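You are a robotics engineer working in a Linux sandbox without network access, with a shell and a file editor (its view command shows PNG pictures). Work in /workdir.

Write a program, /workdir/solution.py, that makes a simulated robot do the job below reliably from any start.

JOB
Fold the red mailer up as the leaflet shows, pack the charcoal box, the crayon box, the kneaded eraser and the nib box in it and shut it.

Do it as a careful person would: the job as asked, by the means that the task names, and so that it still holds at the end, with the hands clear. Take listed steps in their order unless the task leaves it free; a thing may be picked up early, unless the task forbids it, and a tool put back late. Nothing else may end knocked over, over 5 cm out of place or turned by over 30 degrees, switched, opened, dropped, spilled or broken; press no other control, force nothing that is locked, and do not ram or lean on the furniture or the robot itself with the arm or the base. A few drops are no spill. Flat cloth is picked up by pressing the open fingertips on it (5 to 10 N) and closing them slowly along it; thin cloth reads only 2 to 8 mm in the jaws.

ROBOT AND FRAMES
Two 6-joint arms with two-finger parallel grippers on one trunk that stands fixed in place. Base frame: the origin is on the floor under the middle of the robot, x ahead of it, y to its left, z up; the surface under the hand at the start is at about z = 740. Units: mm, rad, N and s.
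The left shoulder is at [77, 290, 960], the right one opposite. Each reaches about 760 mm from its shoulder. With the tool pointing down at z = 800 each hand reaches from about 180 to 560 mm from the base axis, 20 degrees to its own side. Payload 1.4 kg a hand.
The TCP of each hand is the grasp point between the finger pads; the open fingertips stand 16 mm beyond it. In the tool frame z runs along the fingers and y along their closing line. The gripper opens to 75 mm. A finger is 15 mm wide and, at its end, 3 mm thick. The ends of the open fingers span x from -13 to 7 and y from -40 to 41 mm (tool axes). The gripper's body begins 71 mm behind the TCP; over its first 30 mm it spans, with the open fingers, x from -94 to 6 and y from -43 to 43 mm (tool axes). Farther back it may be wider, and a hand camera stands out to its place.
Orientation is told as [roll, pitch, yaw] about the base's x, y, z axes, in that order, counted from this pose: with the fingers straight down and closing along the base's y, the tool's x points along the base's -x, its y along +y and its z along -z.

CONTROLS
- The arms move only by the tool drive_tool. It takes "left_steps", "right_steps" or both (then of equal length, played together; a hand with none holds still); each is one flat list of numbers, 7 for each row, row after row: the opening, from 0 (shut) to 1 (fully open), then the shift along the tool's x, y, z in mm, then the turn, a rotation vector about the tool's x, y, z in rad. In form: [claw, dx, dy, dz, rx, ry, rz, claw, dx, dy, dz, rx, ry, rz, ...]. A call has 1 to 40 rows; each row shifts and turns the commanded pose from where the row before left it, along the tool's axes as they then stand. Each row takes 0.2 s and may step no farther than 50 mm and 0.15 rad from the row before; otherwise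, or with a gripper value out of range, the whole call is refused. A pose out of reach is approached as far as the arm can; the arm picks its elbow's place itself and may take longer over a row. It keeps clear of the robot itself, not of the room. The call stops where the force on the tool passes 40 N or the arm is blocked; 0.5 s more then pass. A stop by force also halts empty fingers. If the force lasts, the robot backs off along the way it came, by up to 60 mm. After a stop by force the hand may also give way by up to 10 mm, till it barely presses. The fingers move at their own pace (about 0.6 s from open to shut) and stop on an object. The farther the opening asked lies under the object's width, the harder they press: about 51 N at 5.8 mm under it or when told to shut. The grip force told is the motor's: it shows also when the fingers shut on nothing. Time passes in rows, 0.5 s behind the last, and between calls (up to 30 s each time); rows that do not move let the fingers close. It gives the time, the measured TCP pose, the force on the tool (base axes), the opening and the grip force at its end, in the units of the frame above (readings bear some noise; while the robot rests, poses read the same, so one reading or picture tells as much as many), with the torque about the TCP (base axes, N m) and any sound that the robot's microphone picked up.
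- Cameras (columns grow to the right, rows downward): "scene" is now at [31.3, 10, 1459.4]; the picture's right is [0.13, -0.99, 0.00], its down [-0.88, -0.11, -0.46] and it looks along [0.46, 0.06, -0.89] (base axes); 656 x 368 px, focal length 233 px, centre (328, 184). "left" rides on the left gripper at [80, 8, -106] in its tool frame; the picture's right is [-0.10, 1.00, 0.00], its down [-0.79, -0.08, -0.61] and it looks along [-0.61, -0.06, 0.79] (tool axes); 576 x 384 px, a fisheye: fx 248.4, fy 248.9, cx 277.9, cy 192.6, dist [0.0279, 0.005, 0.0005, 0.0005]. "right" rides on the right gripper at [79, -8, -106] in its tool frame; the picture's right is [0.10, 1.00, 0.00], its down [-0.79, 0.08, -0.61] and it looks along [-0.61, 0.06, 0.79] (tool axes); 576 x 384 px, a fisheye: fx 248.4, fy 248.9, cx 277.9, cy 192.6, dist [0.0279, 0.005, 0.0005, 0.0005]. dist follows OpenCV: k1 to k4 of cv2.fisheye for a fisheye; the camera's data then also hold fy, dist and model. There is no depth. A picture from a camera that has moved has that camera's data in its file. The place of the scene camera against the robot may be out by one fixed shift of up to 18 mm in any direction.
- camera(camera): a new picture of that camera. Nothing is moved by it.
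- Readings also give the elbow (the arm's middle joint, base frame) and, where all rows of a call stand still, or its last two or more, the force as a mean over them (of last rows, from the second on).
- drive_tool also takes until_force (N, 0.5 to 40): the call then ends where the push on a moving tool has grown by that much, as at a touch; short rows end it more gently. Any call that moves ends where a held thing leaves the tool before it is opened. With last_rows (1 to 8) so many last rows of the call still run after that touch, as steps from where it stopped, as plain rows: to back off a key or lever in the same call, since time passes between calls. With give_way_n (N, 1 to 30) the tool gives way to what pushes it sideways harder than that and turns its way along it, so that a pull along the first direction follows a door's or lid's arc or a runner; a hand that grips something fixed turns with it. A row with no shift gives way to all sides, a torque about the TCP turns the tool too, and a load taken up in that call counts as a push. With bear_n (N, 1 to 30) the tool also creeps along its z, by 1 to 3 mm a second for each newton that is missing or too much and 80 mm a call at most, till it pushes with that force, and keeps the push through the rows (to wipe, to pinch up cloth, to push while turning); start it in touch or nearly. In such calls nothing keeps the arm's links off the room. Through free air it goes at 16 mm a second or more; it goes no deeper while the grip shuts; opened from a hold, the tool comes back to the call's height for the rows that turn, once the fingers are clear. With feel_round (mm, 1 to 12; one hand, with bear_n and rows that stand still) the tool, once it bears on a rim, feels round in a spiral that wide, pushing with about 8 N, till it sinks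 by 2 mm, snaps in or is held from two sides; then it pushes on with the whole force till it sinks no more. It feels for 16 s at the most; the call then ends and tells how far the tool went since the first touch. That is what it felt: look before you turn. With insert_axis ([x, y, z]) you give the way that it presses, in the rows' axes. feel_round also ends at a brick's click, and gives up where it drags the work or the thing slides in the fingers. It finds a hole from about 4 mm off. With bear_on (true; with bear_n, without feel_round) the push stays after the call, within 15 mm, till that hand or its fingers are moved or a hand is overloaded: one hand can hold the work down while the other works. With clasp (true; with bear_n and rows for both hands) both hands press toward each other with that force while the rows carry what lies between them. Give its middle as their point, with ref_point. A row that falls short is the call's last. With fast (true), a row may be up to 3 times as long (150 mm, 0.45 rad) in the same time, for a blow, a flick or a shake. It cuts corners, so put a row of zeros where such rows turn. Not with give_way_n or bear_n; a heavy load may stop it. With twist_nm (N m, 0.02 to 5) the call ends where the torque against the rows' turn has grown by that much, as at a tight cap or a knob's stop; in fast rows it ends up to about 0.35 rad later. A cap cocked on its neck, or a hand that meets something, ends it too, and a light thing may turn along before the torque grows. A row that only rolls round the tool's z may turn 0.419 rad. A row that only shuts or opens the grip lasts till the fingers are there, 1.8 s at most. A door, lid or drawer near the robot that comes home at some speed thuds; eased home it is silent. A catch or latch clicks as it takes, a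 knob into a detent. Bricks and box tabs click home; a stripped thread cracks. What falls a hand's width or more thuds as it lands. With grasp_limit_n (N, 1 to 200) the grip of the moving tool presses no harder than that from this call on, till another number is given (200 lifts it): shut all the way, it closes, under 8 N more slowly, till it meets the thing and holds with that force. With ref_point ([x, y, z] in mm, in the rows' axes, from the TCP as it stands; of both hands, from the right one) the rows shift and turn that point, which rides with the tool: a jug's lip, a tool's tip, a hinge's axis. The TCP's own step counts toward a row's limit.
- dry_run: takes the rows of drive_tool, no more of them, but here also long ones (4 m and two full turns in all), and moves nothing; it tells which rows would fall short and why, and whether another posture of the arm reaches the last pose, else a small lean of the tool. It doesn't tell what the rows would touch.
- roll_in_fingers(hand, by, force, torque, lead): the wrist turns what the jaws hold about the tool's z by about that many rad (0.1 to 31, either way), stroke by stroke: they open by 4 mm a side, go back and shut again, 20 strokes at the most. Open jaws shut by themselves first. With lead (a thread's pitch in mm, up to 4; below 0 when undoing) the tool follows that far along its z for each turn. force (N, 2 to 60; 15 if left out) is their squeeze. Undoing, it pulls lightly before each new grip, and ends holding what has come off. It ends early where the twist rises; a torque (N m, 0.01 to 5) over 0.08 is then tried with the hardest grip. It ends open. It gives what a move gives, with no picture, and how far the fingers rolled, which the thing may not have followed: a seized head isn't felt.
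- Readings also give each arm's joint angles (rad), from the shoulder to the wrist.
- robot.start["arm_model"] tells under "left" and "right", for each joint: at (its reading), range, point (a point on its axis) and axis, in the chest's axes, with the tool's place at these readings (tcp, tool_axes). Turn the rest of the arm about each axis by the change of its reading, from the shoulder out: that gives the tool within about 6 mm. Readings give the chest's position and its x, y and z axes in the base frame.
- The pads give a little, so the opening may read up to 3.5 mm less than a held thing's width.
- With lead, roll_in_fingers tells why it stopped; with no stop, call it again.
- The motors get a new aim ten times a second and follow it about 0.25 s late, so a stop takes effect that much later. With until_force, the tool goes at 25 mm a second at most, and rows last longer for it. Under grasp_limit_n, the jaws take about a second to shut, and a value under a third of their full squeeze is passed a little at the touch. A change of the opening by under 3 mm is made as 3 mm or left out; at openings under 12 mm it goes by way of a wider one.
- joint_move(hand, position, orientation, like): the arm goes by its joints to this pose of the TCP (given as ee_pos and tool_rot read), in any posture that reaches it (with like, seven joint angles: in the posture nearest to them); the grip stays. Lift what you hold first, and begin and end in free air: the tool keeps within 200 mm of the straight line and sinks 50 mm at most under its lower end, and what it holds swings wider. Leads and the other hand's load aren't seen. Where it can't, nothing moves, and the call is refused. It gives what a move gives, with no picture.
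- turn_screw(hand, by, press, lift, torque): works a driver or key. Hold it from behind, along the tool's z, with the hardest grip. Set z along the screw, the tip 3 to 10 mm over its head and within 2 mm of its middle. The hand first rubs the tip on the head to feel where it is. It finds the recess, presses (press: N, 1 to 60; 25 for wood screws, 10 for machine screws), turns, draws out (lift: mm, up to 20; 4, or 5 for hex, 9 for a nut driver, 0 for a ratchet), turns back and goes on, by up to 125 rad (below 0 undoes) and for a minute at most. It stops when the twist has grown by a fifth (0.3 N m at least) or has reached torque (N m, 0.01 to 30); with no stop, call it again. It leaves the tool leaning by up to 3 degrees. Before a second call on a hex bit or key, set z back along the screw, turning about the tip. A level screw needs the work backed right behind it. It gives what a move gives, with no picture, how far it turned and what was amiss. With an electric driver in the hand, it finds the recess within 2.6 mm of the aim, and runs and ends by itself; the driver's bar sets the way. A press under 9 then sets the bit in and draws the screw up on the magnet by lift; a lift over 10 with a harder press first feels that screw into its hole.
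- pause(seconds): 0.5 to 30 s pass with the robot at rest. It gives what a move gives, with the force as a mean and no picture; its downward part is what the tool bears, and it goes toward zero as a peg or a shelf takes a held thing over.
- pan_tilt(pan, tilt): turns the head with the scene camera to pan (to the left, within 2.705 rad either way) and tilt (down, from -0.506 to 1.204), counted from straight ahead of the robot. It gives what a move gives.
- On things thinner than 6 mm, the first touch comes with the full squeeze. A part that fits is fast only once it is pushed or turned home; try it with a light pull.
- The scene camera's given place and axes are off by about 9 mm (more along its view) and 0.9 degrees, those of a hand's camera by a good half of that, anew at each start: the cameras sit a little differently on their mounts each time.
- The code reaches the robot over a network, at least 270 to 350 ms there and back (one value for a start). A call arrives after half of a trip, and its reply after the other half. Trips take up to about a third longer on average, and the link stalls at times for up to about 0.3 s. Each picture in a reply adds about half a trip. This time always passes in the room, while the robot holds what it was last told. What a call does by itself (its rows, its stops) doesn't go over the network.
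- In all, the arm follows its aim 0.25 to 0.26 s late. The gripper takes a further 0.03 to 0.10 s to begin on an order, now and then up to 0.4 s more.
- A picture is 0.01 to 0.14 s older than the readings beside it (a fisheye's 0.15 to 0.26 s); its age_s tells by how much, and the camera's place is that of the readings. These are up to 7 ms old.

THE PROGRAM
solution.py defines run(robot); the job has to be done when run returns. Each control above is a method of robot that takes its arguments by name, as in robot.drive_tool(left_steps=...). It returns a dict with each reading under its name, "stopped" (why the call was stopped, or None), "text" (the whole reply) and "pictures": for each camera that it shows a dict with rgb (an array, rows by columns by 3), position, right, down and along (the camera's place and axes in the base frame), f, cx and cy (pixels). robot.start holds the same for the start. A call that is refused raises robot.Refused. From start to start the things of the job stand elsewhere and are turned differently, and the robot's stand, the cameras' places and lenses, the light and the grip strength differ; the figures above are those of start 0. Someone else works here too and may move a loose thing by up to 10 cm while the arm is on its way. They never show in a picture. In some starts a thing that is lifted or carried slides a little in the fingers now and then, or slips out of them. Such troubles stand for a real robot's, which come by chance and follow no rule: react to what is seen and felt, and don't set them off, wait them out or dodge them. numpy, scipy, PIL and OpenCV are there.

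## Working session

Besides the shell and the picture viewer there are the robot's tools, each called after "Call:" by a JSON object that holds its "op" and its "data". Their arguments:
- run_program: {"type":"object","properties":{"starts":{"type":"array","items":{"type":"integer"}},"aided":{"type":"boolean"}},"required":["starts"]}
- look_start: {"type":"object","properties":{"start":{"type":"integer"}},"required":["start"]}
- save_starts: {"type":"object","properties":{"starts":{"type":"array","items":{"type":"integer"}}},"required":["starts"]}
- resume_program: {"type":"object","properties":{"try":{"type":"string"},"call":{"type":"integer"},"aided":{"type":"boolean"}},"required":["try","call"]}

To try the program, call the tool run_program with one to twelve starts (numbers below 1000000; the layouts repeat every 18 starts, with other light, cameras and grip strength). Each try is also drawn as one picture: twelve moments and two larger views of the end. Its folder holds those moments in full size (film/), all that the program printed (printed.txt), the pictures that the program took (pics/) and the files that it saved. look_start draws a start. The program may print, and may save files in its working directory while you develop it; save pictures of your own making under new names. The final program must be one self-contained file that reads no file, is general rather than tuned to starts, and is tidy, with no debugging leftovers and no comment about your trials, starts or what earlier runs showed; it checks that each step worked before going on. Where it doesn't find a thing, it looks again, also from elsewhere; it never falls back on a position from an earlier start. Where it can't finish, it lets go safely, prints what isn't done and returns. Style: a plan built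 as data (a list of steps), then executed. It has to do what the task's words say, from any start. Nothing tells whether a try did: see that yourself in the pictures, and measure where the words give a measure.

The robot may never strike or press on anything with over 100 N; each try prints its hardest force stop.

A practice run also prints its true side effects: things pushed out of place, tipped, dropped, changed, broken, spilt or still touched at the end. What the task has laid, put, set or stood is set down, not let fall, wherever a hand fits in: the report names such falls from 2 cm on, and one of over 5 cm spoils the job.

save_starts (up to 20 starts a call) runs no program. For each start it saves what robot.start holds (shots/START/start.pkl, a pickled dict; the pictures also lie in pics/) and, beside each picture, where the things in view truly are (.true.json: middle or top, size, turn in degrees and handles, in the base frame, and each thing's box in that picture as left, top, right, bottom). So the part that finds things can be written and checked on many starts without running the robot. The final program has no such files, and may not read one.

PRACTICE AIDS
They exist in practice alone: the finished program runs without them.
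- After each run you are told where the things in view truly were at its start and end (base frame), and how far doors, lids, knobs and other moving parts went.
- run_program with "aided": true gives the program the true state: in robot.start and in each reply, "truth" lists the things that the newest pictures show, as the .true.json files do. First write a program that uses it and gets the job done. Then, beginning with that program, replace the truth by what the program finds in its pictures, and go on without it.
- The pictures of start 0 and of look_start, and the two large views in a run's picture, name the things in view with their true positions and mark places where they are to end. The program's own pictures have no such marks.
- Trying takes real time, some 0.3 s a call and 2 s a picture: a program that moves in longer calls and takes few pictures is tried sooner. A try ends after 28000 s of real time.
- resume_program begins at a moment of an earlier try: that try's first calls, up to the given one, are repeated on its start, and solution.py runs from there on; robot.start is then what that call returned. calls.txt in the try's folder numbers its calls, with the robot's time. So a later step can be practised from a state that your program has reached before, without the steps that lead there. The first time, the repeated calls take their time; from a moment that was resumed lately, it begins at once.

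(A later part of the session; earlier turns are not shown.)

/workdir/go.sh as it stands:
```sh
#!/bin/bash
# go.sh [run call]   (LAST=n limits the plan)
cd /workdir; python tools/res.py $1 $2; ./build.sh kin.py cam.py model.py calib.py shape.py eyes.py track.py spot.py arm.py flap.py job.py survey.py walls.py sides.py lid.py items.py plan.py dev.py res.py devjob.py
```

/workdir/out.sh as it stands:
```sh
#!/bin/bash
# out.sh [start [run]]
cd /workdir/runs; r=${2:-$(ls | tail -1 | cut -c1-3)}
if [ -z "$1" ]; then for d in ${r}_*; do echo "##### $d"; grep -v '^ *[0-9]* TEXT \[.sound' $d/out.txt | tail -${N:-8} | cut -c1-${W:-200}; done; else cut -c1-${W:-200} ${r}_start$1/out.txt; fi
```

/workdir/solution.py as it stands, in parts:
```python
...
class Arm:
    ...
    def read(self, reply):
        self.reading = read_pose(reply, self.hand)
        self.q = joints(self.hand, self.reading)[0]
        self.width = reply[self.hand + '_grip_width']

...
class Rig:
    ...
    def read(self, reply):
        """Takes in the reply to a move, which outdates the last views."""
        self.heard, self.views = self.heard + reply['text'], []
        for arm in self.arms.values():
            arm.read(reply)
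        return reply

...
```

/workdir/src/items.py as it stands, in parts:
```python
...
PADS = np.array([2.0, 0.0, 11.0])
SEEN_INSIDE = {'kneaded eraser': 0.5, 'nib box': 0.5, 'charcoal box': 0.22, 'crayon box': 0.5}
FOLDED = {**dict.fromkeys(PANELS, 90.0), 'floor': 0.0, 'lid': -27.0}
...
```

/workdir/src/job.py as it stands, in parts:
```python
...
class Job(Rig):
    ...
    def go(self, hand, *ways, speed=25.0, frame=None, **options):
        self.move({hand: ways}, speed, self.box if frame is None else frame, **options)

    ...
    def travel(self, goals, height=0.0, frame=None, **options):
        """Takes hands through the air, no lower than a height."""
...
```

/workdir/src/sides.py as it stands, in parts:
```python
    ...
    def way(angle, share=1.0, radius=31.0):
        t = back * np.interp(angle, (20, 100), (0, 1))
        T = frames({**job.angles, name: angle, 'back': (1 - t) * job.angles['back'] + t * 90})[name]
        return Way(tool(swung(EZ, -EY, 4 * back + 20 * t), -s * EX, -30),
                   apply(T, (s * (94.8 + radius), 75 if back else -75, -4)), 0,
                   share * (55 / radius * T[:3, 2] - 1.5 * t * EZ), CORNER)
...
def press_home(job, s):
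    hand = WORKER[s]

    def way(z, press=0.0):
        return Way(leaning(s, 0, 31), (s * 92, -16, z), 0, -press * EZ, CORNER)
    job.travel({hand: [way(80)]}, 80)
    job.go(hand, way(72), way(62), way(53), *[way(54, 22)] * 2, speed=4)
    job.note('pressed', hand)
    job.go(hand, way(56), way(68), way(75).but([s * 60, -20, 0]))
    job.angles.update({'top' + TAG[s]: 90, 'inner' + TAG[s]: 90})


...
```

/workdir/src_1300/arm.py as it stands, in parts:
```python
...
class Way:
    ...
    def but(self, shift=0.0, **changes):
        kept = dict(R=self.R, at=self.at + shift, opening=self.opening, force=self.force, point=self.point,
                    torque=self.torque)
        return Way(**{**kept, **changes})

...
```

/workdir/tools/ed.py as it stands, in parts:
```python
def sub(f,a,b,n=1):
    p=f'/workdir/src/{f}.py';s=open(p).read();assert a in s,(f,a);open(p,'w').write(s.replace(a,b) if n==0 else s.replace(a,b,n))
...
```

```bash
cd /workdir && cat src/eyes.py src/track.py; cat tools/ed.py; cat build.sh; ls tools
```

```text
def sample(image, pixels):
    if not len(pixels):
        return np.zeros(pixels.shape[:-1] + image.shape[2:], np.float32)
    flat = np.asarray(pixels, np.float32).reshape(len(pixels), -1, 2)
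    return cv2.remap(image, flat, None, cv2.INTER_LINEAR).reshape(pixels.shape[:-1] + image.shape[2:])


def slopes(f, x, steps):
    r = f(x)
    return r, np.column_stack([(f(x + d) - r) / s for d, s in zip(np.diag(steps), steps)])


def disc(radius):
    return cv2.getStructuringElement(cv2.MORPH_ELLIPSE, (2 * radius + 1, 2 * radius + 1))


def table_grid(xs, ys, height):
    return np.dstack([*np.meshgrid(xs, ys, indexing='ij'), np.full((len(xs), len(ys)), TABLE + height)])


class View:
    """A picture, its camera's true pose, and which of its pixels the robot does not hide."""

    def __init__(self, name, picture, camera):
        self.name, self.picture, self.camera = name, picture, camera
        self.rgb = picture['rgb'].astype(np.float32)
        r, g, b = cv2.split(self.rgb)
        self.redness = r - (g + b) / 2
        r, g, b = cv2.split(cv2.GaussianBlur(self.rgb, (0, 0), 0.8))
        self.red = ((r > 1.45 * g + 6) & (r > 1.35 * b + 6) & (g - b < 0.2 * (r - b) + 4)).astype(np.float32)
        self.reds = np.dstack([r - g, (r - g) / (r + g + 10)])
        rows, columns = np.indices(r.shape)
        rim = 278 if 'dist' in picture else np.inf
        self.clear = (np.hypot(columns - picture['cx'], rows - picture['cy']) < rim).astype(np.float32)

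    def pixels(self, points):
        return project(self.picture, apply(inv(self.camera), points))

    def turned(self, spin):
        other = copy.copy(self)
        other.camera = self.camera @ pose(turn(spin))
        return other

    def without(self, parts, margin):
        """The view with some convex parts masked out."""
        other, mask = copy.copy(self), np.zeros(self.clear.shape, np.uint8)
        for part in parts:
            p = apply(inv(self.camera), (part[:, None] + part).reshape(-1, 3) / 2)
            p = p[p[:, 2] > 0.1 * np.linalg.norm(p, axis=1)]
            if len(p):
                cv2.fillConvexPoly(mask, cv2.convexHull(project(self.picture, p).round().astype(np.int32)), 1)
        other.clear = self.clear * (1 - cv2.dilate(mask, disc(margin)))
        return other

    def at(self, image, points):
        return sample(image, self.pixels(points))

    def red_ends(self, pixels, normals, window):
        """For each pixel, the sharpest end of red along its outward normal, and whether there is one."""
        t = np.arange(-window - 3, window + 3.1, 0.25)
        profile = sample(self.redness, pixels[:, None] + t[None, :, None] * normals[:, None])
        fall = -4 * gaussian_filter1d(profile, 5, axis=1, order=1)[:, 12:-12]
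        best = fall.argmax(1)
        found = pixels + (t[12:-12][best] - 0.25)[:, None] * normals
        good = (fall.max(1) > 4) & (best > 0) & (best < fall.shape[1] - 1)
        return found, good & (sample(self.clear, found) > 0.99) & (sample(self.clear, pixels) > 0.99)


def with_lens(picture, lens):
    return dict(picture, cx=picture['cx'] + lens[0], cy=picture['cy'] + lens[1], f=picture['f'] + lens[2],
                fy=picture.get('fy', picture['f']) + lens[2])


def edge_normals(picture, points, ways):
    pixels = project(picture, points)
    d = project(picture, points + 0.5 * ways) - pixels
    return pixels, np.column_stack([-d[:, 1], d[:, 0]]) / np.maximum(np.linalg.norm(d, axis=1), 1e-9)[:, None]


class Shot:
    """A picture together with the arms' readings when it was taken."""

    def __init__(self, name, picture, arms):
        self.name, self.picture = name, picture
        self.states = {hand: (arm.q, arm.load(), arm.width) for hand, arm in arms.items()}
        if name in arms:
            self.mount = arms[name].mount
            self.states[name] = (joints(name, camera_pose(picture) @ inv(self.mount))[0], *self.states[name][1:])

    def camera(self, flaws):
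        if self.name not in HANDS:
            return camera_pose(self.picture) @ twist(flaws)
        return true_pose(self.name, flaws, *self.states[self.name][:2]) @ twist(flaws[24:30]) @ self.mount

    def view(self, flaws):
        own = flaws[self.name]
        view = View(self.name, with_lens(self.picture, own[30:]) if self.name in HANDS else self.picture, self.camera(own))
        for hand, (q, load, width) in self.states.items():
            parts = arm_parts(hand, true_pose(hand, flaws[hand], q, load), width)
            view = view.without(parts[:13] if hand == self.name else parts, 7 if self.name in HANDS else 4)
        return view
SURVEY_XS, SURVEY_YS = np.arange(100.0, 900.0, 4.0), np.arange(-460.0, 460.0, 4.0)
WATCHED = ('front', 'back', 'lid', 'tuck', 'wing L', 'wing R')


def panel_poses(box, angles):
    return box @ np.array(list(frames(angles).values()))


def rim_points(panels):
    return np.einsum('nij,nj->ni', panels[RIM_PANEL, :3, :3], RIM) + panels[RIM_PANEL, :3, 3]


def hits(panels, eye, points):
    """For each panel and each line from an eye to a point, how far along it they meet (1 is at the point)."""
    back = np.linalg.inv(panels)
    start, ways = back[:, :3, :3] @ eye + back[:, :3, 3], back[:, :3, :3] @ (points - eye).T
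    t = -start[:, 2:] / (ways[:, 2] + 1e-9)
    x, y = [np.clip(start[:, i, None] + t * ways[:, i] + MAP_REACH + 0.5, 0, 2 * MAP_REACH).astype(int) for i in (0, 1)]
    return np.where((PANEL_MAP[x, y] == 1 + np.arange(len(panels))[:, None]) & (t > 0), t, np.inf)


class Outline:
    """The mailer's edges that a view should show: where red ends, and cut edges that cross red card as stripes."""

    def __init__(self, view, panels):
        self.view, eye, own = view, view.camera[:3, 3], panels[RIM_PANEL]
        points, ways = [np.einsum('nij,nj->ni', own[:, :3, :3], v) for v in (RIM, RIM_WAYS)]
        points, face = points + own[:, :3, 3], own[:, :3, 2]
        distance = np.linalg.norm(eye - points, axis=1)
        toward = (eye - points) / distance[:, None]
        beyond = np.cross(ways, face)
        facing, edge_on = np.sign((face * toward).sum(1))[:, None], (beyond * toward).sum(1)
        ways, outward = ways * facing, np.cross(ways * facing, toward)
        across = np.linalg.norm(outward, axis=1) + 1e-9
        before = hits(panels, eye, points - 1.5 * beyond)
        before[RIM_PANEL, np.arange(len(RIM))] = np.inf
        beside = hits(panels, eye, points + 1.8 * outward / across[:, None]).min(0)
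        stripe = np.isfinite(beside)
        points = points + CARD / 2 * facing * ~stripe[:, None] * face
        pixels, normals = edge_normals(view.picture, apply(inv(view.camera), points), ways @ view.camera[:3, :3])
        keep = ((before.min(0) > 1) & (beside > 1 - 2.0 / distance) & (across > 0.3) & (distance > 110)
                & (toward @ view.camera[:3, 2] < -0.2) & (sample(view.clear, pixels) > 0.99)
                & (~stripe | (~RIM_CREASE & (edge_on > 0.3))))
        reach = 1.3 + stripe * view.picture['f'] * CARD / 2 * edge_on / across / distance
        self.probes = (reach[:, None] * np.where(stripe[:, None], [-1, 1, 0], [-1, -1, 1]))[keep]
        self.points, self.pixels, self.normals, self.panel = points[keep], pixels[keep], normals[keep], RIM_PANEL[keep]

    def response(self, offsets):
        """How much less red the picture is at each edge than beside it, at offsets along the edge's normal."""
        t = self.probes[:, None, :] + offsets[:, None]
        reds = sample(self.view.reds, self.pixels[:, None, None] + t[..., None] * self.normals[:, None, None])
        return reds[:, :, :2].min(2) - reds[:, :, 2]

    def borne_out(self):
        return np.clip(self.response(np.array([-0.8, 0.0, 0.8]))[..., 1].max(1) / 0.12, 0, 1)

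    def offsets(self, window):
        """How far off each edge is found, in pixels, and whether it is found."""
        t = np.arange(-window, window + 0.1, 0.2)
        fall, share = np.moveaxis(self.response(t), -1, 0)
        merit = fall * (share > 0.06) * (1 - 0.4 * (t / (window + 1)) ** 2)
        best = merit.argmax(1)
        return t[best], (merit.max(1) > 6) & (best > 0) & (best < len(t) - 1)

    def gradients(self):
        return np.column_stack([((self.view.pixels(self.points + 0.1 * e) - self.pixels) * self.normals).sum(1) / 0.1
                                for e in np.eye(3)])


def evidence(views, box, angles):
    """For each edge point that the views should show: how well they bear it out, and its panel's number."""
    panels = panel_poses(box, angles)
    outlines = [Outline(view, panels) for view in views]
    return np.concatenate([o.borne_out() for o in outlines]), np.concatenate([o.panel for o in outlines])


def covered(view, panels):
    """The red area, in square centimetres, that the panels cover in a view, less twice the area that is not red."""
    mask = np.zeros(view.red.shape, np.uint8)
    pixels = view.pixels(rim_points(panels))
    for k in range(len(panels)):
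        cv2.fillPoly(mask, [pixels[RIM_PANEL == k].round().astype(np.int32)], 1)
    scale = np.linalg.norm(view.camera[:3, 3] - panels[0, :3, 3]) / view.picture['f'] / 10
    return ((3 * view.red[mask > 0] - 2) * view.clear[mask > 0]).sum() * scale ** 2


def likeness(views, box, angles):
    return (evidence(views, box, angles)[0] - 0.4).sum() + 0.5 * sum(covered(v, panel_poses(box, angles)) for v in views)


def fit_mailer(views, box, angles, windows=(6, 4, 3, 2, 2)):
    """Refines the mailer's pose and creases; each camera may be turned a little, too."""
    n = len(NAMES) + 5
    spread = np.r_[0.01, 0.01, 0.1, 15, 15, 0.5, np.full(n - 6, np.radians(4)),
                   np.repeat([0.003 if view.name in HANDS else 0.001 for view in views], 3)]
    x = np.zeros(len(spread))

    def state():
        return (box @ twist(x[:6]), {**angles, **{name: angles[name] + np.degrees(d) for name, d in zip(NAMES[1:], x[6:n])}},
                [view.turned(spin) for view, spin in zip(views, x[n:].reshape(-1, 3))])
    for window in windows:
        now, creases, turned = state()
        panels, rows, wanted = panel_poses(now, creases), [], []
        axes = np.array([T[:3, :3] @ PANELS[name][2] for name, T in zip(NAMES, panels)])[1:]
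        hinges = np.array([apply(T, PANELS[name][1]) for name, T in zip(NAMES, panels)])[1:]
        for k, view in enumerate(turned):
            outline = Outline(view, panels)
            (off, found), g, p = outline.offsets(window if view.name in HANDS else 1 + window / 2), outline.gradients(), outline.points
            J = np.zeros((len(p), len(x)))
            J[:, :6] = np.hstack([np.cross(p - now[:3, 3], g) @ now[:3, :3], g @ now[:3, :3]])
            J[:, 6:n] = (np.cross(p[:, None] - hinges, g[:, None]) * axes).sum(2) * MOVED_BY[outline.panel]
            J[:, n + 3 * k:n + 3 * k + 3] = -np.cross(p - view.camera[:3, 3], g) @ view.camera[:3, :3]
            rows.append(J[found])
            wanted.append(off[found] + J[found] @ x)
        J, wanted = np.vstack(rows), np.concatenate(wanted)
        for scale in (window, window / 2, window / 3, window / 4):
            weighed = J.T / (1 + ((wanted - J @ x) / scale) ** 2) / 0.7 ** 2
            x = np.linalg.solve(weighed @ J + np.diag(spread ** -2.0), weighed @ wanted)
    return state()


def find_mailer(view, box, angles, turns):
    """The mailer's rough pose, from the patch of table that it covers with red, and how well that matches."""
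    eye, options = view.camera[:3, 3], []
    signs = view.at((2 * view.red - 1) * view.clear, table_grid(SURVEY_XS, SURVEY_YS, CARD))
    for yaw in place_of(box)[2] + np.radians(turns):
        shape = np.zeros((141, 141), np.uint8)
        for T, (*_, outline) in zip(panel_poses(on_table(*box[:2, 3], yaw), angles), PANELS.values()):
            sight = apply(T, outline) - eye
            patch = eye + sight * (TABLE + CARD - eye[2]) / sight[:, 2:] - box[:3, 3]
            cv2.fillPoly(shape, [(70 + patch[:, 1::-1] / 4).round().astype(np.int32)], 1)
        pattern = 2 * shape.astype(np.float32) - cv2.dilate(shape, disc(6))
        score = cv2.filter2D(signs, -1, pattern / np.abs(pattern).sum(), borderType=cv2.BORDER_CONSTANT)
        i, j = np.unravel_index(score.argmax(), score.shape)
        options.append((score[i, j], SURVEY_XS[i], SURVEY_YS[j], yaw))
    return on_table(*max(options)[1:]), max(options)[0]


def variants(angles, name):
    """The states that one crease can give; with its back wall half up, the blank may rock onto its lid."""
    states = [{**angles, name: a, name.replace('top', 'inner'): a}
              for a in (np.arange(-55, 92, 2.0) if name == 'lid' else np.arange(-15, 91 if name[:5] in ('outer', 'top L', 'top R') else 112, 3.0))]
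    if name == 'back':
        return [{**state, 'floor': rocked} for state in states for rocked in {0.0, state[name] * (12 < state[name] < 70)}]
    return states


def follow(views, box, angles, creases):
    """The mailer's state, with some creases sought over their whole range, and the share of its edges borne out."""
    angles, turned = dict(angles), views
    for _ in range(3 if creases else 2):
        for name in creases:
            angles = max(variants(angles, name),
                         key=lambda tried: likeness(turned, box, tried) - abs(tried[name] - angles[name]) / 40)
        fitted, found, turned = fit_mailer(views, box, angles)
        box = on_table(*place_of(fitted))
    angles.update({name: found[name] for name in (*WATCHED, *creases) if not name.startswith('top')})
    return evidence(turned, fitted, found)[0].mean(), box, angles


def track(views, box, angles, creases):
    """Follows the mailer from its last state; where that fits badly, seeks its place and all its creases anew."""
    best = follow(views, box, angles, creases)
    for sought, least in ((creases, 0.8), ([name for name in NAMES[1:] if not name.startswith('inner')], 0.72)):
        if best[0] < least:
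            rough = find_mailer(views[0], box, angles, range(0, 360, 4))[0]
            best = max([best] + [follow(views, at, angles, sought) for at in (rough, best[1])], key=lambda fit: fit[0])
    return best
def sub(f,a,b,n=1):
    p=f'/workdir/src/{f}.py';s=open(p).read();assert a in s,(f,a);open(p,'w').write(s.replace(a,b) if n==0 else s.replace(a,b,n))
def cut(f,a,b,new=''):
    p=f'/workdir/src/{f}.py';s=open(p).read();i=s.index(a);j=s.index(b,i+1) if b else len(s);open(p,'w').write(s[:i]+new+s[j:])
def add(f,t): open(f'/workdir/src/{f}.py','a').write(t)
#!/bin/bash
cd /workdir/src; cat "$@" > ../solution.py
calls.py
check.py
common.py
data.py
drift.py
ed.py
env.py
itemdata.py
itemeval.py
layouts.py
looks.py
mock.py
mont.py
pic.py
pre.py
pryx.py
push.py
res.py
ser.py
shots.py
top.py
trace.py
trk.py
view.py
walls_pinchslide.txt
zoom.py
```

```bash
cd /workdir && cat > /tmp/e.py <<'E'
import sys; sys.path.insert(0,'tools')
from ed import *
sub('sides',"job.travel({hand: [way(80)]}, 80)\n    job.go(hand, way(72), way(62)","job.travel({hand: [way(75).but([s * 60, -20, 0]), way(72)]}, 75)\n    job.go(hand, way(62)")
sub('items',"'charcoal box': 0.22, 'crayon box': 0.5}","'charcoal box': 0.22, 'crayon box': 0.7}")
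E
python /tmp/e.py && cat tools/check.py | head -80 && ./go.sh && python tools/check.py 6 2>&1 | tail -40
```

```text
import sys;sys.path.insert(0,'/workdir/tools')
from view import *
import traceback
os.chdir('/tmp');g={};exec(compile(open('/workdir/solution.py').read(),'/workdir/solution.py','exec'),g);g['print']=lambda *a,**k:None
from layouts import L,foot,near
from data import truth
ST=int(sys.argv[1]);m=Mock(g,ST);x=g['Job'](m);rows={h:[] for h in x.arms}
_ap=g['arm_parts']
def thin(h,T,w):
    at=g['chain'](h,g['joints'](h,T)[0])[2];return _ap(h,T,w)[:-2]+[g['rod'](at[2],at[3],45),g['rod'](at[1],at[2],45)]
g['arm_parts']=thin
orig=g['Arm'].row;total=[0];shots=[]
def row(a,w):
    r=orig(a,w);rows[a.hand].append((w.pose,w.opening,min(a.solve(w)[1],g['joints'](a.hand,a.command)[1]),a.command));return r
g['Arm'].row=row
def drive(**kw):
    n=max(map(len,rows.values()));best=(99,-1,-1);st=(99,-1,-1);low=(999,-1);room=9;far=0;total[0]+=n*.2+.9
    S={k:v for k,v in slabs(g,x.box,x.angles).items() if x.angles['back']<=70 or k not in('lid','tuck','wing L','wing R')};names=list(S);card=((99,0,0),'');lid=((99,0,0),'')
    U={k:v for k,v in slabs(g,x.box,{**x.angles,'back':90,'tuck':max(15,x.angles['tuck'])}).items() if k in('lid','tuck','wing L','wing R')} if x.angles['back']>70 else {}
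    for k in list(range(0,n,3))+[n-1]:
        P={};C={}
        for h,a in x.arms.items():
            T,o,r,c=rows[h][k] if rows[h] else (a.goal.pose,a.goal.opening,9,a.command);C[h]=g['arm_parts'](h,c,o);P[h]=g['arm_parts'](h,T,o);room=min(room,r)
            if rows[h]:
                st=min(st,closest(P[h][:-1],[STAND],99),closest(C[h][:-1],[STAND],99));low=min([low]+[(p[:,2].min()-740,i) for i,p in enumerate(P[h]) if i not in(0,5,1,6)])
                Q=np.vstack(P[h]);far=max(far,(Q[:,0]-.15*(Q[:,2]-740)).max())
        card=min([card]+[(closest([p for i,p in enumerate(P[h]) if i not in(0,1,5,6)],list(S.values()),99),h+' row %d/%d'%(k,n)) for h in rows])
        if U: lid=min([lid]+[(closest([p+1e3*(i in(0,1,5,6)) for i,p in enumerate(P[h])],list(U.values()),99),h+' row %d/%d'%(k,n)) for h in rows])
        best=min(best,closest(P['left'],P['right'],99),closest(C['left'],C['right'],99))
    m.n+=1
    if card[0][0]<(5 if card[0][1] in(0,3) else 14): print(m.n,'card',card[1],'%.0f'%card[0][0],[n for i,n in enumerate(NAMES) if i not in(0,1,5,6)][card[0][1]],names[card[0][2]],[s.name for s in traceback.extract_stack() if 'solution' in s.filename][:2])
    if lid[0][0]<15: print(m.n,'LID',lid[1],'%.0f'%lid[0][0],NAMES[lid[0][1]],list(U)[lid[0][2]],[s.name for s in traceback.extract_stack() if 'solution' in s.filename][:2])
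    if best[0]<20 or st[0]<20 or low[0]<8 or room<.08 or far>x.far-8:
        f=[s for s in traceback.extract_stack() if 'solution' in s.filename and s.name not in('move','go','travel','main')]
        print(m.n,'/'.join(s.name+':%d'%s.lineno for s in f),[h for h in rows if rows[h]],'arms %.0f %s %s'%(best[0],NAMES[best[1]],NAMES[best[2]]),'stand %.0f %s'%(st[0],NAMES[st[1]]),'low %.0f %s'%(low[0],NAMES[low[1]]),'room %.2f'%room,'far %d'%(far-x.far))
    r={'text':'left_ click','stopped':None}
    for h,a in x.arms.items():
        T=g['forward'](h,a.aim);rows[h].clear()
        r.update({h+'_ee_pos':T[:3,3],h+'_tool_rot':g['Rot'].from_matrix(T[:3,:3]@g['DOWN']).as_euler('xyz'),h+'_grip_width':max(2,a.goal.opening),h+'_force':[0,0,0],h+'_grasp_force':0})
    m.log.append((0,0,r));return r
m.drive_tool=drive;m.pause=lambda **k:None;x.settle=lambda h:None;g['is_inside']=lambda *a:True
x.note=x.tell=x.tell_seek=x.begin=lambda *a:None
x.look=lambda *a:x.home(*[h for h in g['HANDS'] if h!=x.holder]);x.view=lambda c:None;g['seek']=lambda *a:True;g['holds']=lambda *a:True
T={}
for f in glob.glob(f'/workdir/shots/{ST}/pics/*true.json'):
    t=json.load(open(f));T.update(truth(g,t if isinstance(t,list) else t['things'],np.eye(4))['things'])
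x.items={n:T[n] for n in g['ITEMS']};x.box=g['on_table'](*L[ST][:2],np.radians(L[ST][2]));x.far=float(os.environ.get('FAR',foot[ST]));x.near=near[ST];x.leaflet=np.array([(x.far,0,800.)]);x.stand_aside()
try:
    for step in g['PLAN'][1:int(os.environ.get('LAST',99))]:
        for _ in range(step.tries):
            if not step.done(x):
                import time;t=time.time();was=dict(x.items);step.act(x);x.look()
                if os.environ.get('V'): print('>',step.name,'%.0fs'%(time.time()-t),[(n[:4],*g['place_of'](was[n])[:2].round().astype(int).tolist(),*g['place_of'](p)[:2].round().astype(int).tolist()) for n,p in x.items.items() if p is not was[n]],{k:round(v) for k,v in x.angles.items() if v} if 'slide' in step.name else '')
        if not step.done(x): print('NOT DONE',step.name)
    print('ok',m.n,'calls %.0f s'%total[0])
except g['Trouble'] as e: print('call',m.n+1,e,step.name,{h:a.aim.round(2) for h,a in x.arms.items()},[s.name+':%d'%s.lineno for s in traceback.extract_tb(e.__traceback__)][1:-1])
109 LID left row 8/9 6 f-3 tuck ['fold_side', 'press_home']
110 LID left row 0/14 7 f-3 tuck ['fold_side', 'press_home']
111 LID left row 6/11 10 f-3 tuck ['fold_side', 'press_home']
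129 card right row 0/5 0 body inner R ['fold_side', 'roll_in']
130 card right row 3/8 0 f-2 outer R ['fold_side', 'roll_in']
131 card right row 18/26 0 f-2 outer R ['fold_side', 'roll_in']
132 card right row 0/13 5 f+2 front ['fold_side', 'roll_in']
133 LID right row 8/9 6 f+3 tuck ['fold_side', 'press_home']
134 LID right row 0/14 7 f+3 tuck ['fold_side', 'press_home']
135 LID right row 6/11 10 f+3 tuck ['fold_side', 'press_home']
138 LID right row 6/9 10 f+2 tuck ['tip_tuck', 'go']
139 LID right row 18/36 0 f-3 lid ['tip_tuck', 'go']
140 LID right row 12/15 0 f-2 tuck ['tip_tuck', 'go']
145 LID right row 21/28 6 f+2 tuck ['fold_wing', 'tip_wing']
146 LID right row 0/17 8 f+2 tuck ['fold_wing', 'tip_wing']
148 LID right row 12/37 0 f-2 wing R ['fold_wing', 'go']
149 LID right row 0/15 0 f-3 wing R ['fold_wing', 'go']
162 LID left row 21/28 6 f-2 tuck ['fold_wing', 'tip_wing']
163 LID left row 0/17 8 f-2 tuck ['fold_wing', 'tip_wing']
165 LID left row 12/37 0 f-2 wing L ['fold_wing', 'go']
166 LID left row 0/15 0 f-2 wing L ['fold_wing', 'go']
179 card left row 6/7 9 body front ['pack', 'bring_in']
180 card left row 3/5 4 body front ['pack', 'bring_in']
180 LID left row 3/5 12 body wing L ['pack', 'bring_in']
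181 card left row 0/5 4 body front ['pack', 'bring_in']
181 LID left row 0/5 13 body wing L ['pack', 'bring_in']
190 card right row 6/7 9 body front ['pack', 'bring_in']
191 card right row 3/5 3 body front ['pack', 'bring_in']
191 LID right row 3/5 11 body wing R ['pack', 'bring_in']
192 card right row 0/4 4 body front ['pack', 'bring_in']
192 LID right row 0/4 11 body wing R ['pack', 'bring_in']
201 card left row 6/7 14 f-3 front ['pack', 'bring_in']
202 card left row 3/5 8 body front ['pack', 'bring_in']
203 card left row 0/5 8 body front ['pack', 'bring_in']
212 card right row 6/7 13 f+3 front ['pack', 'bring_in']
213 card right row 3/5 7 body front ['pack', 'bring_in']
214 card right row 0/4 8 body front ['pack', 'bring_in']
220 LID right row 3/4 0 body tuck ['shut', 'go']
221 LID right row 6/24 0 f-2 tuck ['shut', 'go']
ok 230 calls 773 s
```

```bash
cd /workdir && ./out.sh 6 092 | tail -62 | head -30
```

```text
== 332 fold the lid's left wing t=841
 341 look q 0.89 moved [ 0 -2  0] {'front': 91} | true [-1 -2 -1]  {'wing R': 89}
 347 look q 0.86 moved [0 0 1] {'front': 91, 'wing L': -3} | true [ 0 -2 -1]  
 349 pinch l off [1 0 1] F [ 0 -1 -1] w 1.9 | true [ 0 -2 -1]  {'wing L': 12}
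 351 tipped l off [ 0 -1  1] F [ 0  0 -1] w 1.9 | true [ 0 -2 -1]  {'wing L': 100}
 355 wing l off [-3  1 -2] F [ 1  1 -1] w 0.0 | true [ 0 -2 -1]  {'wing L': 162, 'lid': -45}
 362 look q 0.85 moved [1 1 0] {'lid': -32, 'wing L': 93} | true [-1 -3 -1]  {'lid': -32}
== 362 pack the kneaded eraser t=913
 371 look q 0.88 moved [ 2 -1  1] {'front': 91} | true [-1 -3  0]  {'wing L': 95}
 387 look q 0.88 moved [0 0 0]  | true [-1 -3  0]  
== 387 pack the nib box t=962
    seek nib box ['r'] 0.17 [ 363.  -365.     1.6] err [13. -1.  2.]
    seek nib box ['s'] 0.0 [ 329.  -344.    -0.3] err [36. 32. 68.]
pack the nib box: the nib box is not seen where it was
    ['pack:1884', 'bring_in:1858', 'pick:1790']
 399 look q 0.88 moved [0 0 0]  | true [-1 -3  0]  
== 399 pack the nib box t=987
    seek nib box inside ['s'] 0.01 [416.1  55.1   1. ] err [0. 0. 0.]
    seek nib box ['r'] 0.16 [ 363.  -365.     1.6] err [13. -1.  2.]
    seek nib box ['s'] 0.01 [ 327.  -346.    -0.2] err [34. 34. 74.]
 416 look q 0.87 moved [0 0 0]  | true [-1 -3  0]  
== 416 pack the charcoal box t=1028
    seek charcoal box ['l'] 0.75 [574.  253.   -0.4] err [-2. -0. -1.]
 432 look q 0.85 moved [0 0 0]  | true [-1 -3  0]  
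    seek charcoal box inside ['s'] 0.5 [420.3  18.3   0. ] err [0. 0. 0.]
== 432 pack the crayon box t=1063
 448 look q 0.85 moved [0 0 0]  | true [-1 -3  0]  
== 448 shut the lid t=1097
 450 hold l off [ 2 -2 -4] F [ -3  -2 -14] w 0.0 | true [-3 -3  0]  
 453 touch r off [ 2  0 -1] F [0 0 0] w 73.9 | true [-3 -3 -1]  
```

```bash
cd /workdir && ./go.sh 092_start6 448 2>&1 | tail -3; cat tools/res.py; cut -c1-100 src/res.py
```

```text
    return sorted(glob.glob(f'/workdir/runs/{int(a[0]):03d}_'+('start'+a[1] if len(a)>1 else '*')))[0]
                                             ~~~^^^^^^
ValueError: invalid literal for int() with base 10: '092_start6'
import sys,pickle;sys.path.insert(0,'/workdir/tools')
from mont import rd
import os
st=None;n=0
if len(sys.argv)>2:
    n=int(sys.argv[2]);f=rd(sys.argv[1])+'/states.pkl'
    if os.path.exists(f): S=pickle.load(open(f,'rb'));st=S[max(k for k in S if k<=n)]
open('/workdir/src/res.py','w').write('RESUME=%r\nFIRST=%d\nLAST=%s\nFROM=%r\n'%(st,n,os.environ.get('LAST','99'),os.environ.get('FROM')))
RESUME=None
FIRST=0
LAST=99
FROM=None
```

```bash
cd /workdir && ./go.sh 92/6 448 2>&1 | tail -3; cut -c1-100 src/res.py
```

```text
RESUME=b'\x80\x04\x95_\x1b\x00\x00\x00\x00\x00\x00}\x94(\x8c\x08measured\x94\x88\x8c\x03box\x94\x8c\
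FIRST=448
LAST=99
FROM=None
```

Call:
{"op": "resume_program", "data": {"try": "092_start6", "call": 448, "aided": true}}

```text
start 6: the program ran to its end; ended at 1156 s after 39 calls; force stops 0; side effects: none; picture: runs/093_start6/film.png
truly, at the start (base frame, mm): red mailer middle [442.0, -68.0, 741.0], turned 85.0 degrees; charcoal box middle [572.0, 246.0, 748.0], turned -21.0 degrees; red mailer inside top [438.0, -68.0, 743.0], turned 85.0 degrees; crayon box middle [498.0, -438.0, 748.0], turned 165.0 degrees; kneaded eraser middle [582.0, 108.0, 748.0], turned 13.0 degrees; nib box middle [353.0, -383.0, 748.0], turned 92.0 degrees; red mailer left back ear middle [355.0, -178.0, 741.0], turned to 0.0 degrees (shut 90.0, open 0.0); red mailer left lid wing middle [278.0, -159.0, 741.0], turned to 0.0 degrees (shut 90.0, open 0.0); red mailer left inner wall middle [425.0, -251.0, 741.0], turned to 0.0 degrees (shut 90.0, open 0.0); red mailer left wall top middle [428.0, -222.0, 741.0], turned to -0.0 degrees (shut 90.0, open 0.0); red mailer left outer wall middle [430.0, -193.0, 741.0], turned to -0.0 degrees (shut 90.0, open 0.0); red mailer back wall middle [364.0, -61.0, 741.0], turned to -0.0 degrees (shut 90.0, open 0.0); red mailer lid middle [288.0, -54.0, 741.0], turned to -0.0 degrees (shut 90.0, open 0.0); red mailer left front ear middle [507.0, -192.0, 741.0], turned to -0.0 degrees (shut 90.0, open 0.0); red mailer tuck flap middle [216.0, -47.0, 741.0], turned to -0.0 degrees (shut 90.0, open 0.0); red mailer front wall middle [519.0, -75.0, 741.0], turned to 0.0 degrees (shut 90.0, open 0.0)
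truly, at the end (base frame, mm): red mailer right wall top middle [397.0, -106.0, 795.0], turned to 90.2 degrees (shut 90.0, open 0.0); red mailer left wall top middle [403.0, 84.0, 794.0], turned to 94.8 degrees (shut 90.0, open 0.0); red mailer right outer wall middle [396.0, -109.0, 768.0], turned to 89.5 degrees (shut 90.0, open 0.0); red mailer right inner wall middle [397.0, -102.0, 769.0], turned to 89.1 degrees (shut 90.0, open 0.0); red mailer left outer wall middle [403.0, 88.0, 768.0], turned to 89.5 degrees (shut 90.0, open 0.0); red mailer right lid wing middle [397.0, -98.0, 773.0], turned to 88.8 degrees (shut 90.0, open 0.0); red mailer left inner wall middle [403.0, 81.0, 768.0], turned to 84.4 degrees (shut 90.0, open 0.0); red mailer left lid wing middle [403.0, 75.0, 773.0], turned to 94.7 degrees (shut 90.0, open 0.0); red mailer lid middle [400.0, -11.0, 792.0], turned to 91.4 degrees (shut 90.0, open 0.0); red mailer front wall middle [348.0, -9.0, 768.0], turned to 89.3 degrees (shut 90.0, open 0.0); red mailer back wall middle [451.0, -13.0, 768.0], turned to 91.2 degrees (shut 90.0, open 0.0)
truly, parts that move: red mailer left back ear turns from 90 (shut) to 0 (open) degrees: 0 at the start, -27.9 to 143.7 on the way, 89.4 at the end; red mailer left lid wing turns from 90 (shut) to 0 (open) degrees: 0 at the start, 0 to 162.3 on the way, 94.7 at the end; red mailer left inner wall turns from 90 (shut) to 0 (open) degrees: 0 at the start, 0 to 111.4 on the way, 84.4 at the end; red mailer left wall top turns from 90 (shut) to 0 (open) degrees: -0 at the start, -0 to 97.5 on the way, 94.8 at the end; red mailer left outer wall turns from 90 (shut) to 0 (open) degrees: -0 at the start, -0.7 to 90.5 on the way, 89.5 at the end; red mailer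 back wall turns from 90 (shut) to 0 (open) degrees: -0 at the start, -0 to 146.6 on the way, 91.2 at the end; red mailer lid turns from 90 (shut) to 0 (open) degrees: -0 at the start, -59 to 91.5 on the way, 91.4 at the end; red mailer left front ear turns from 90 (shut) to 0 (open) degrees: -0 at the start, -0 to 147.6 on the way, 89.4 at the end
```

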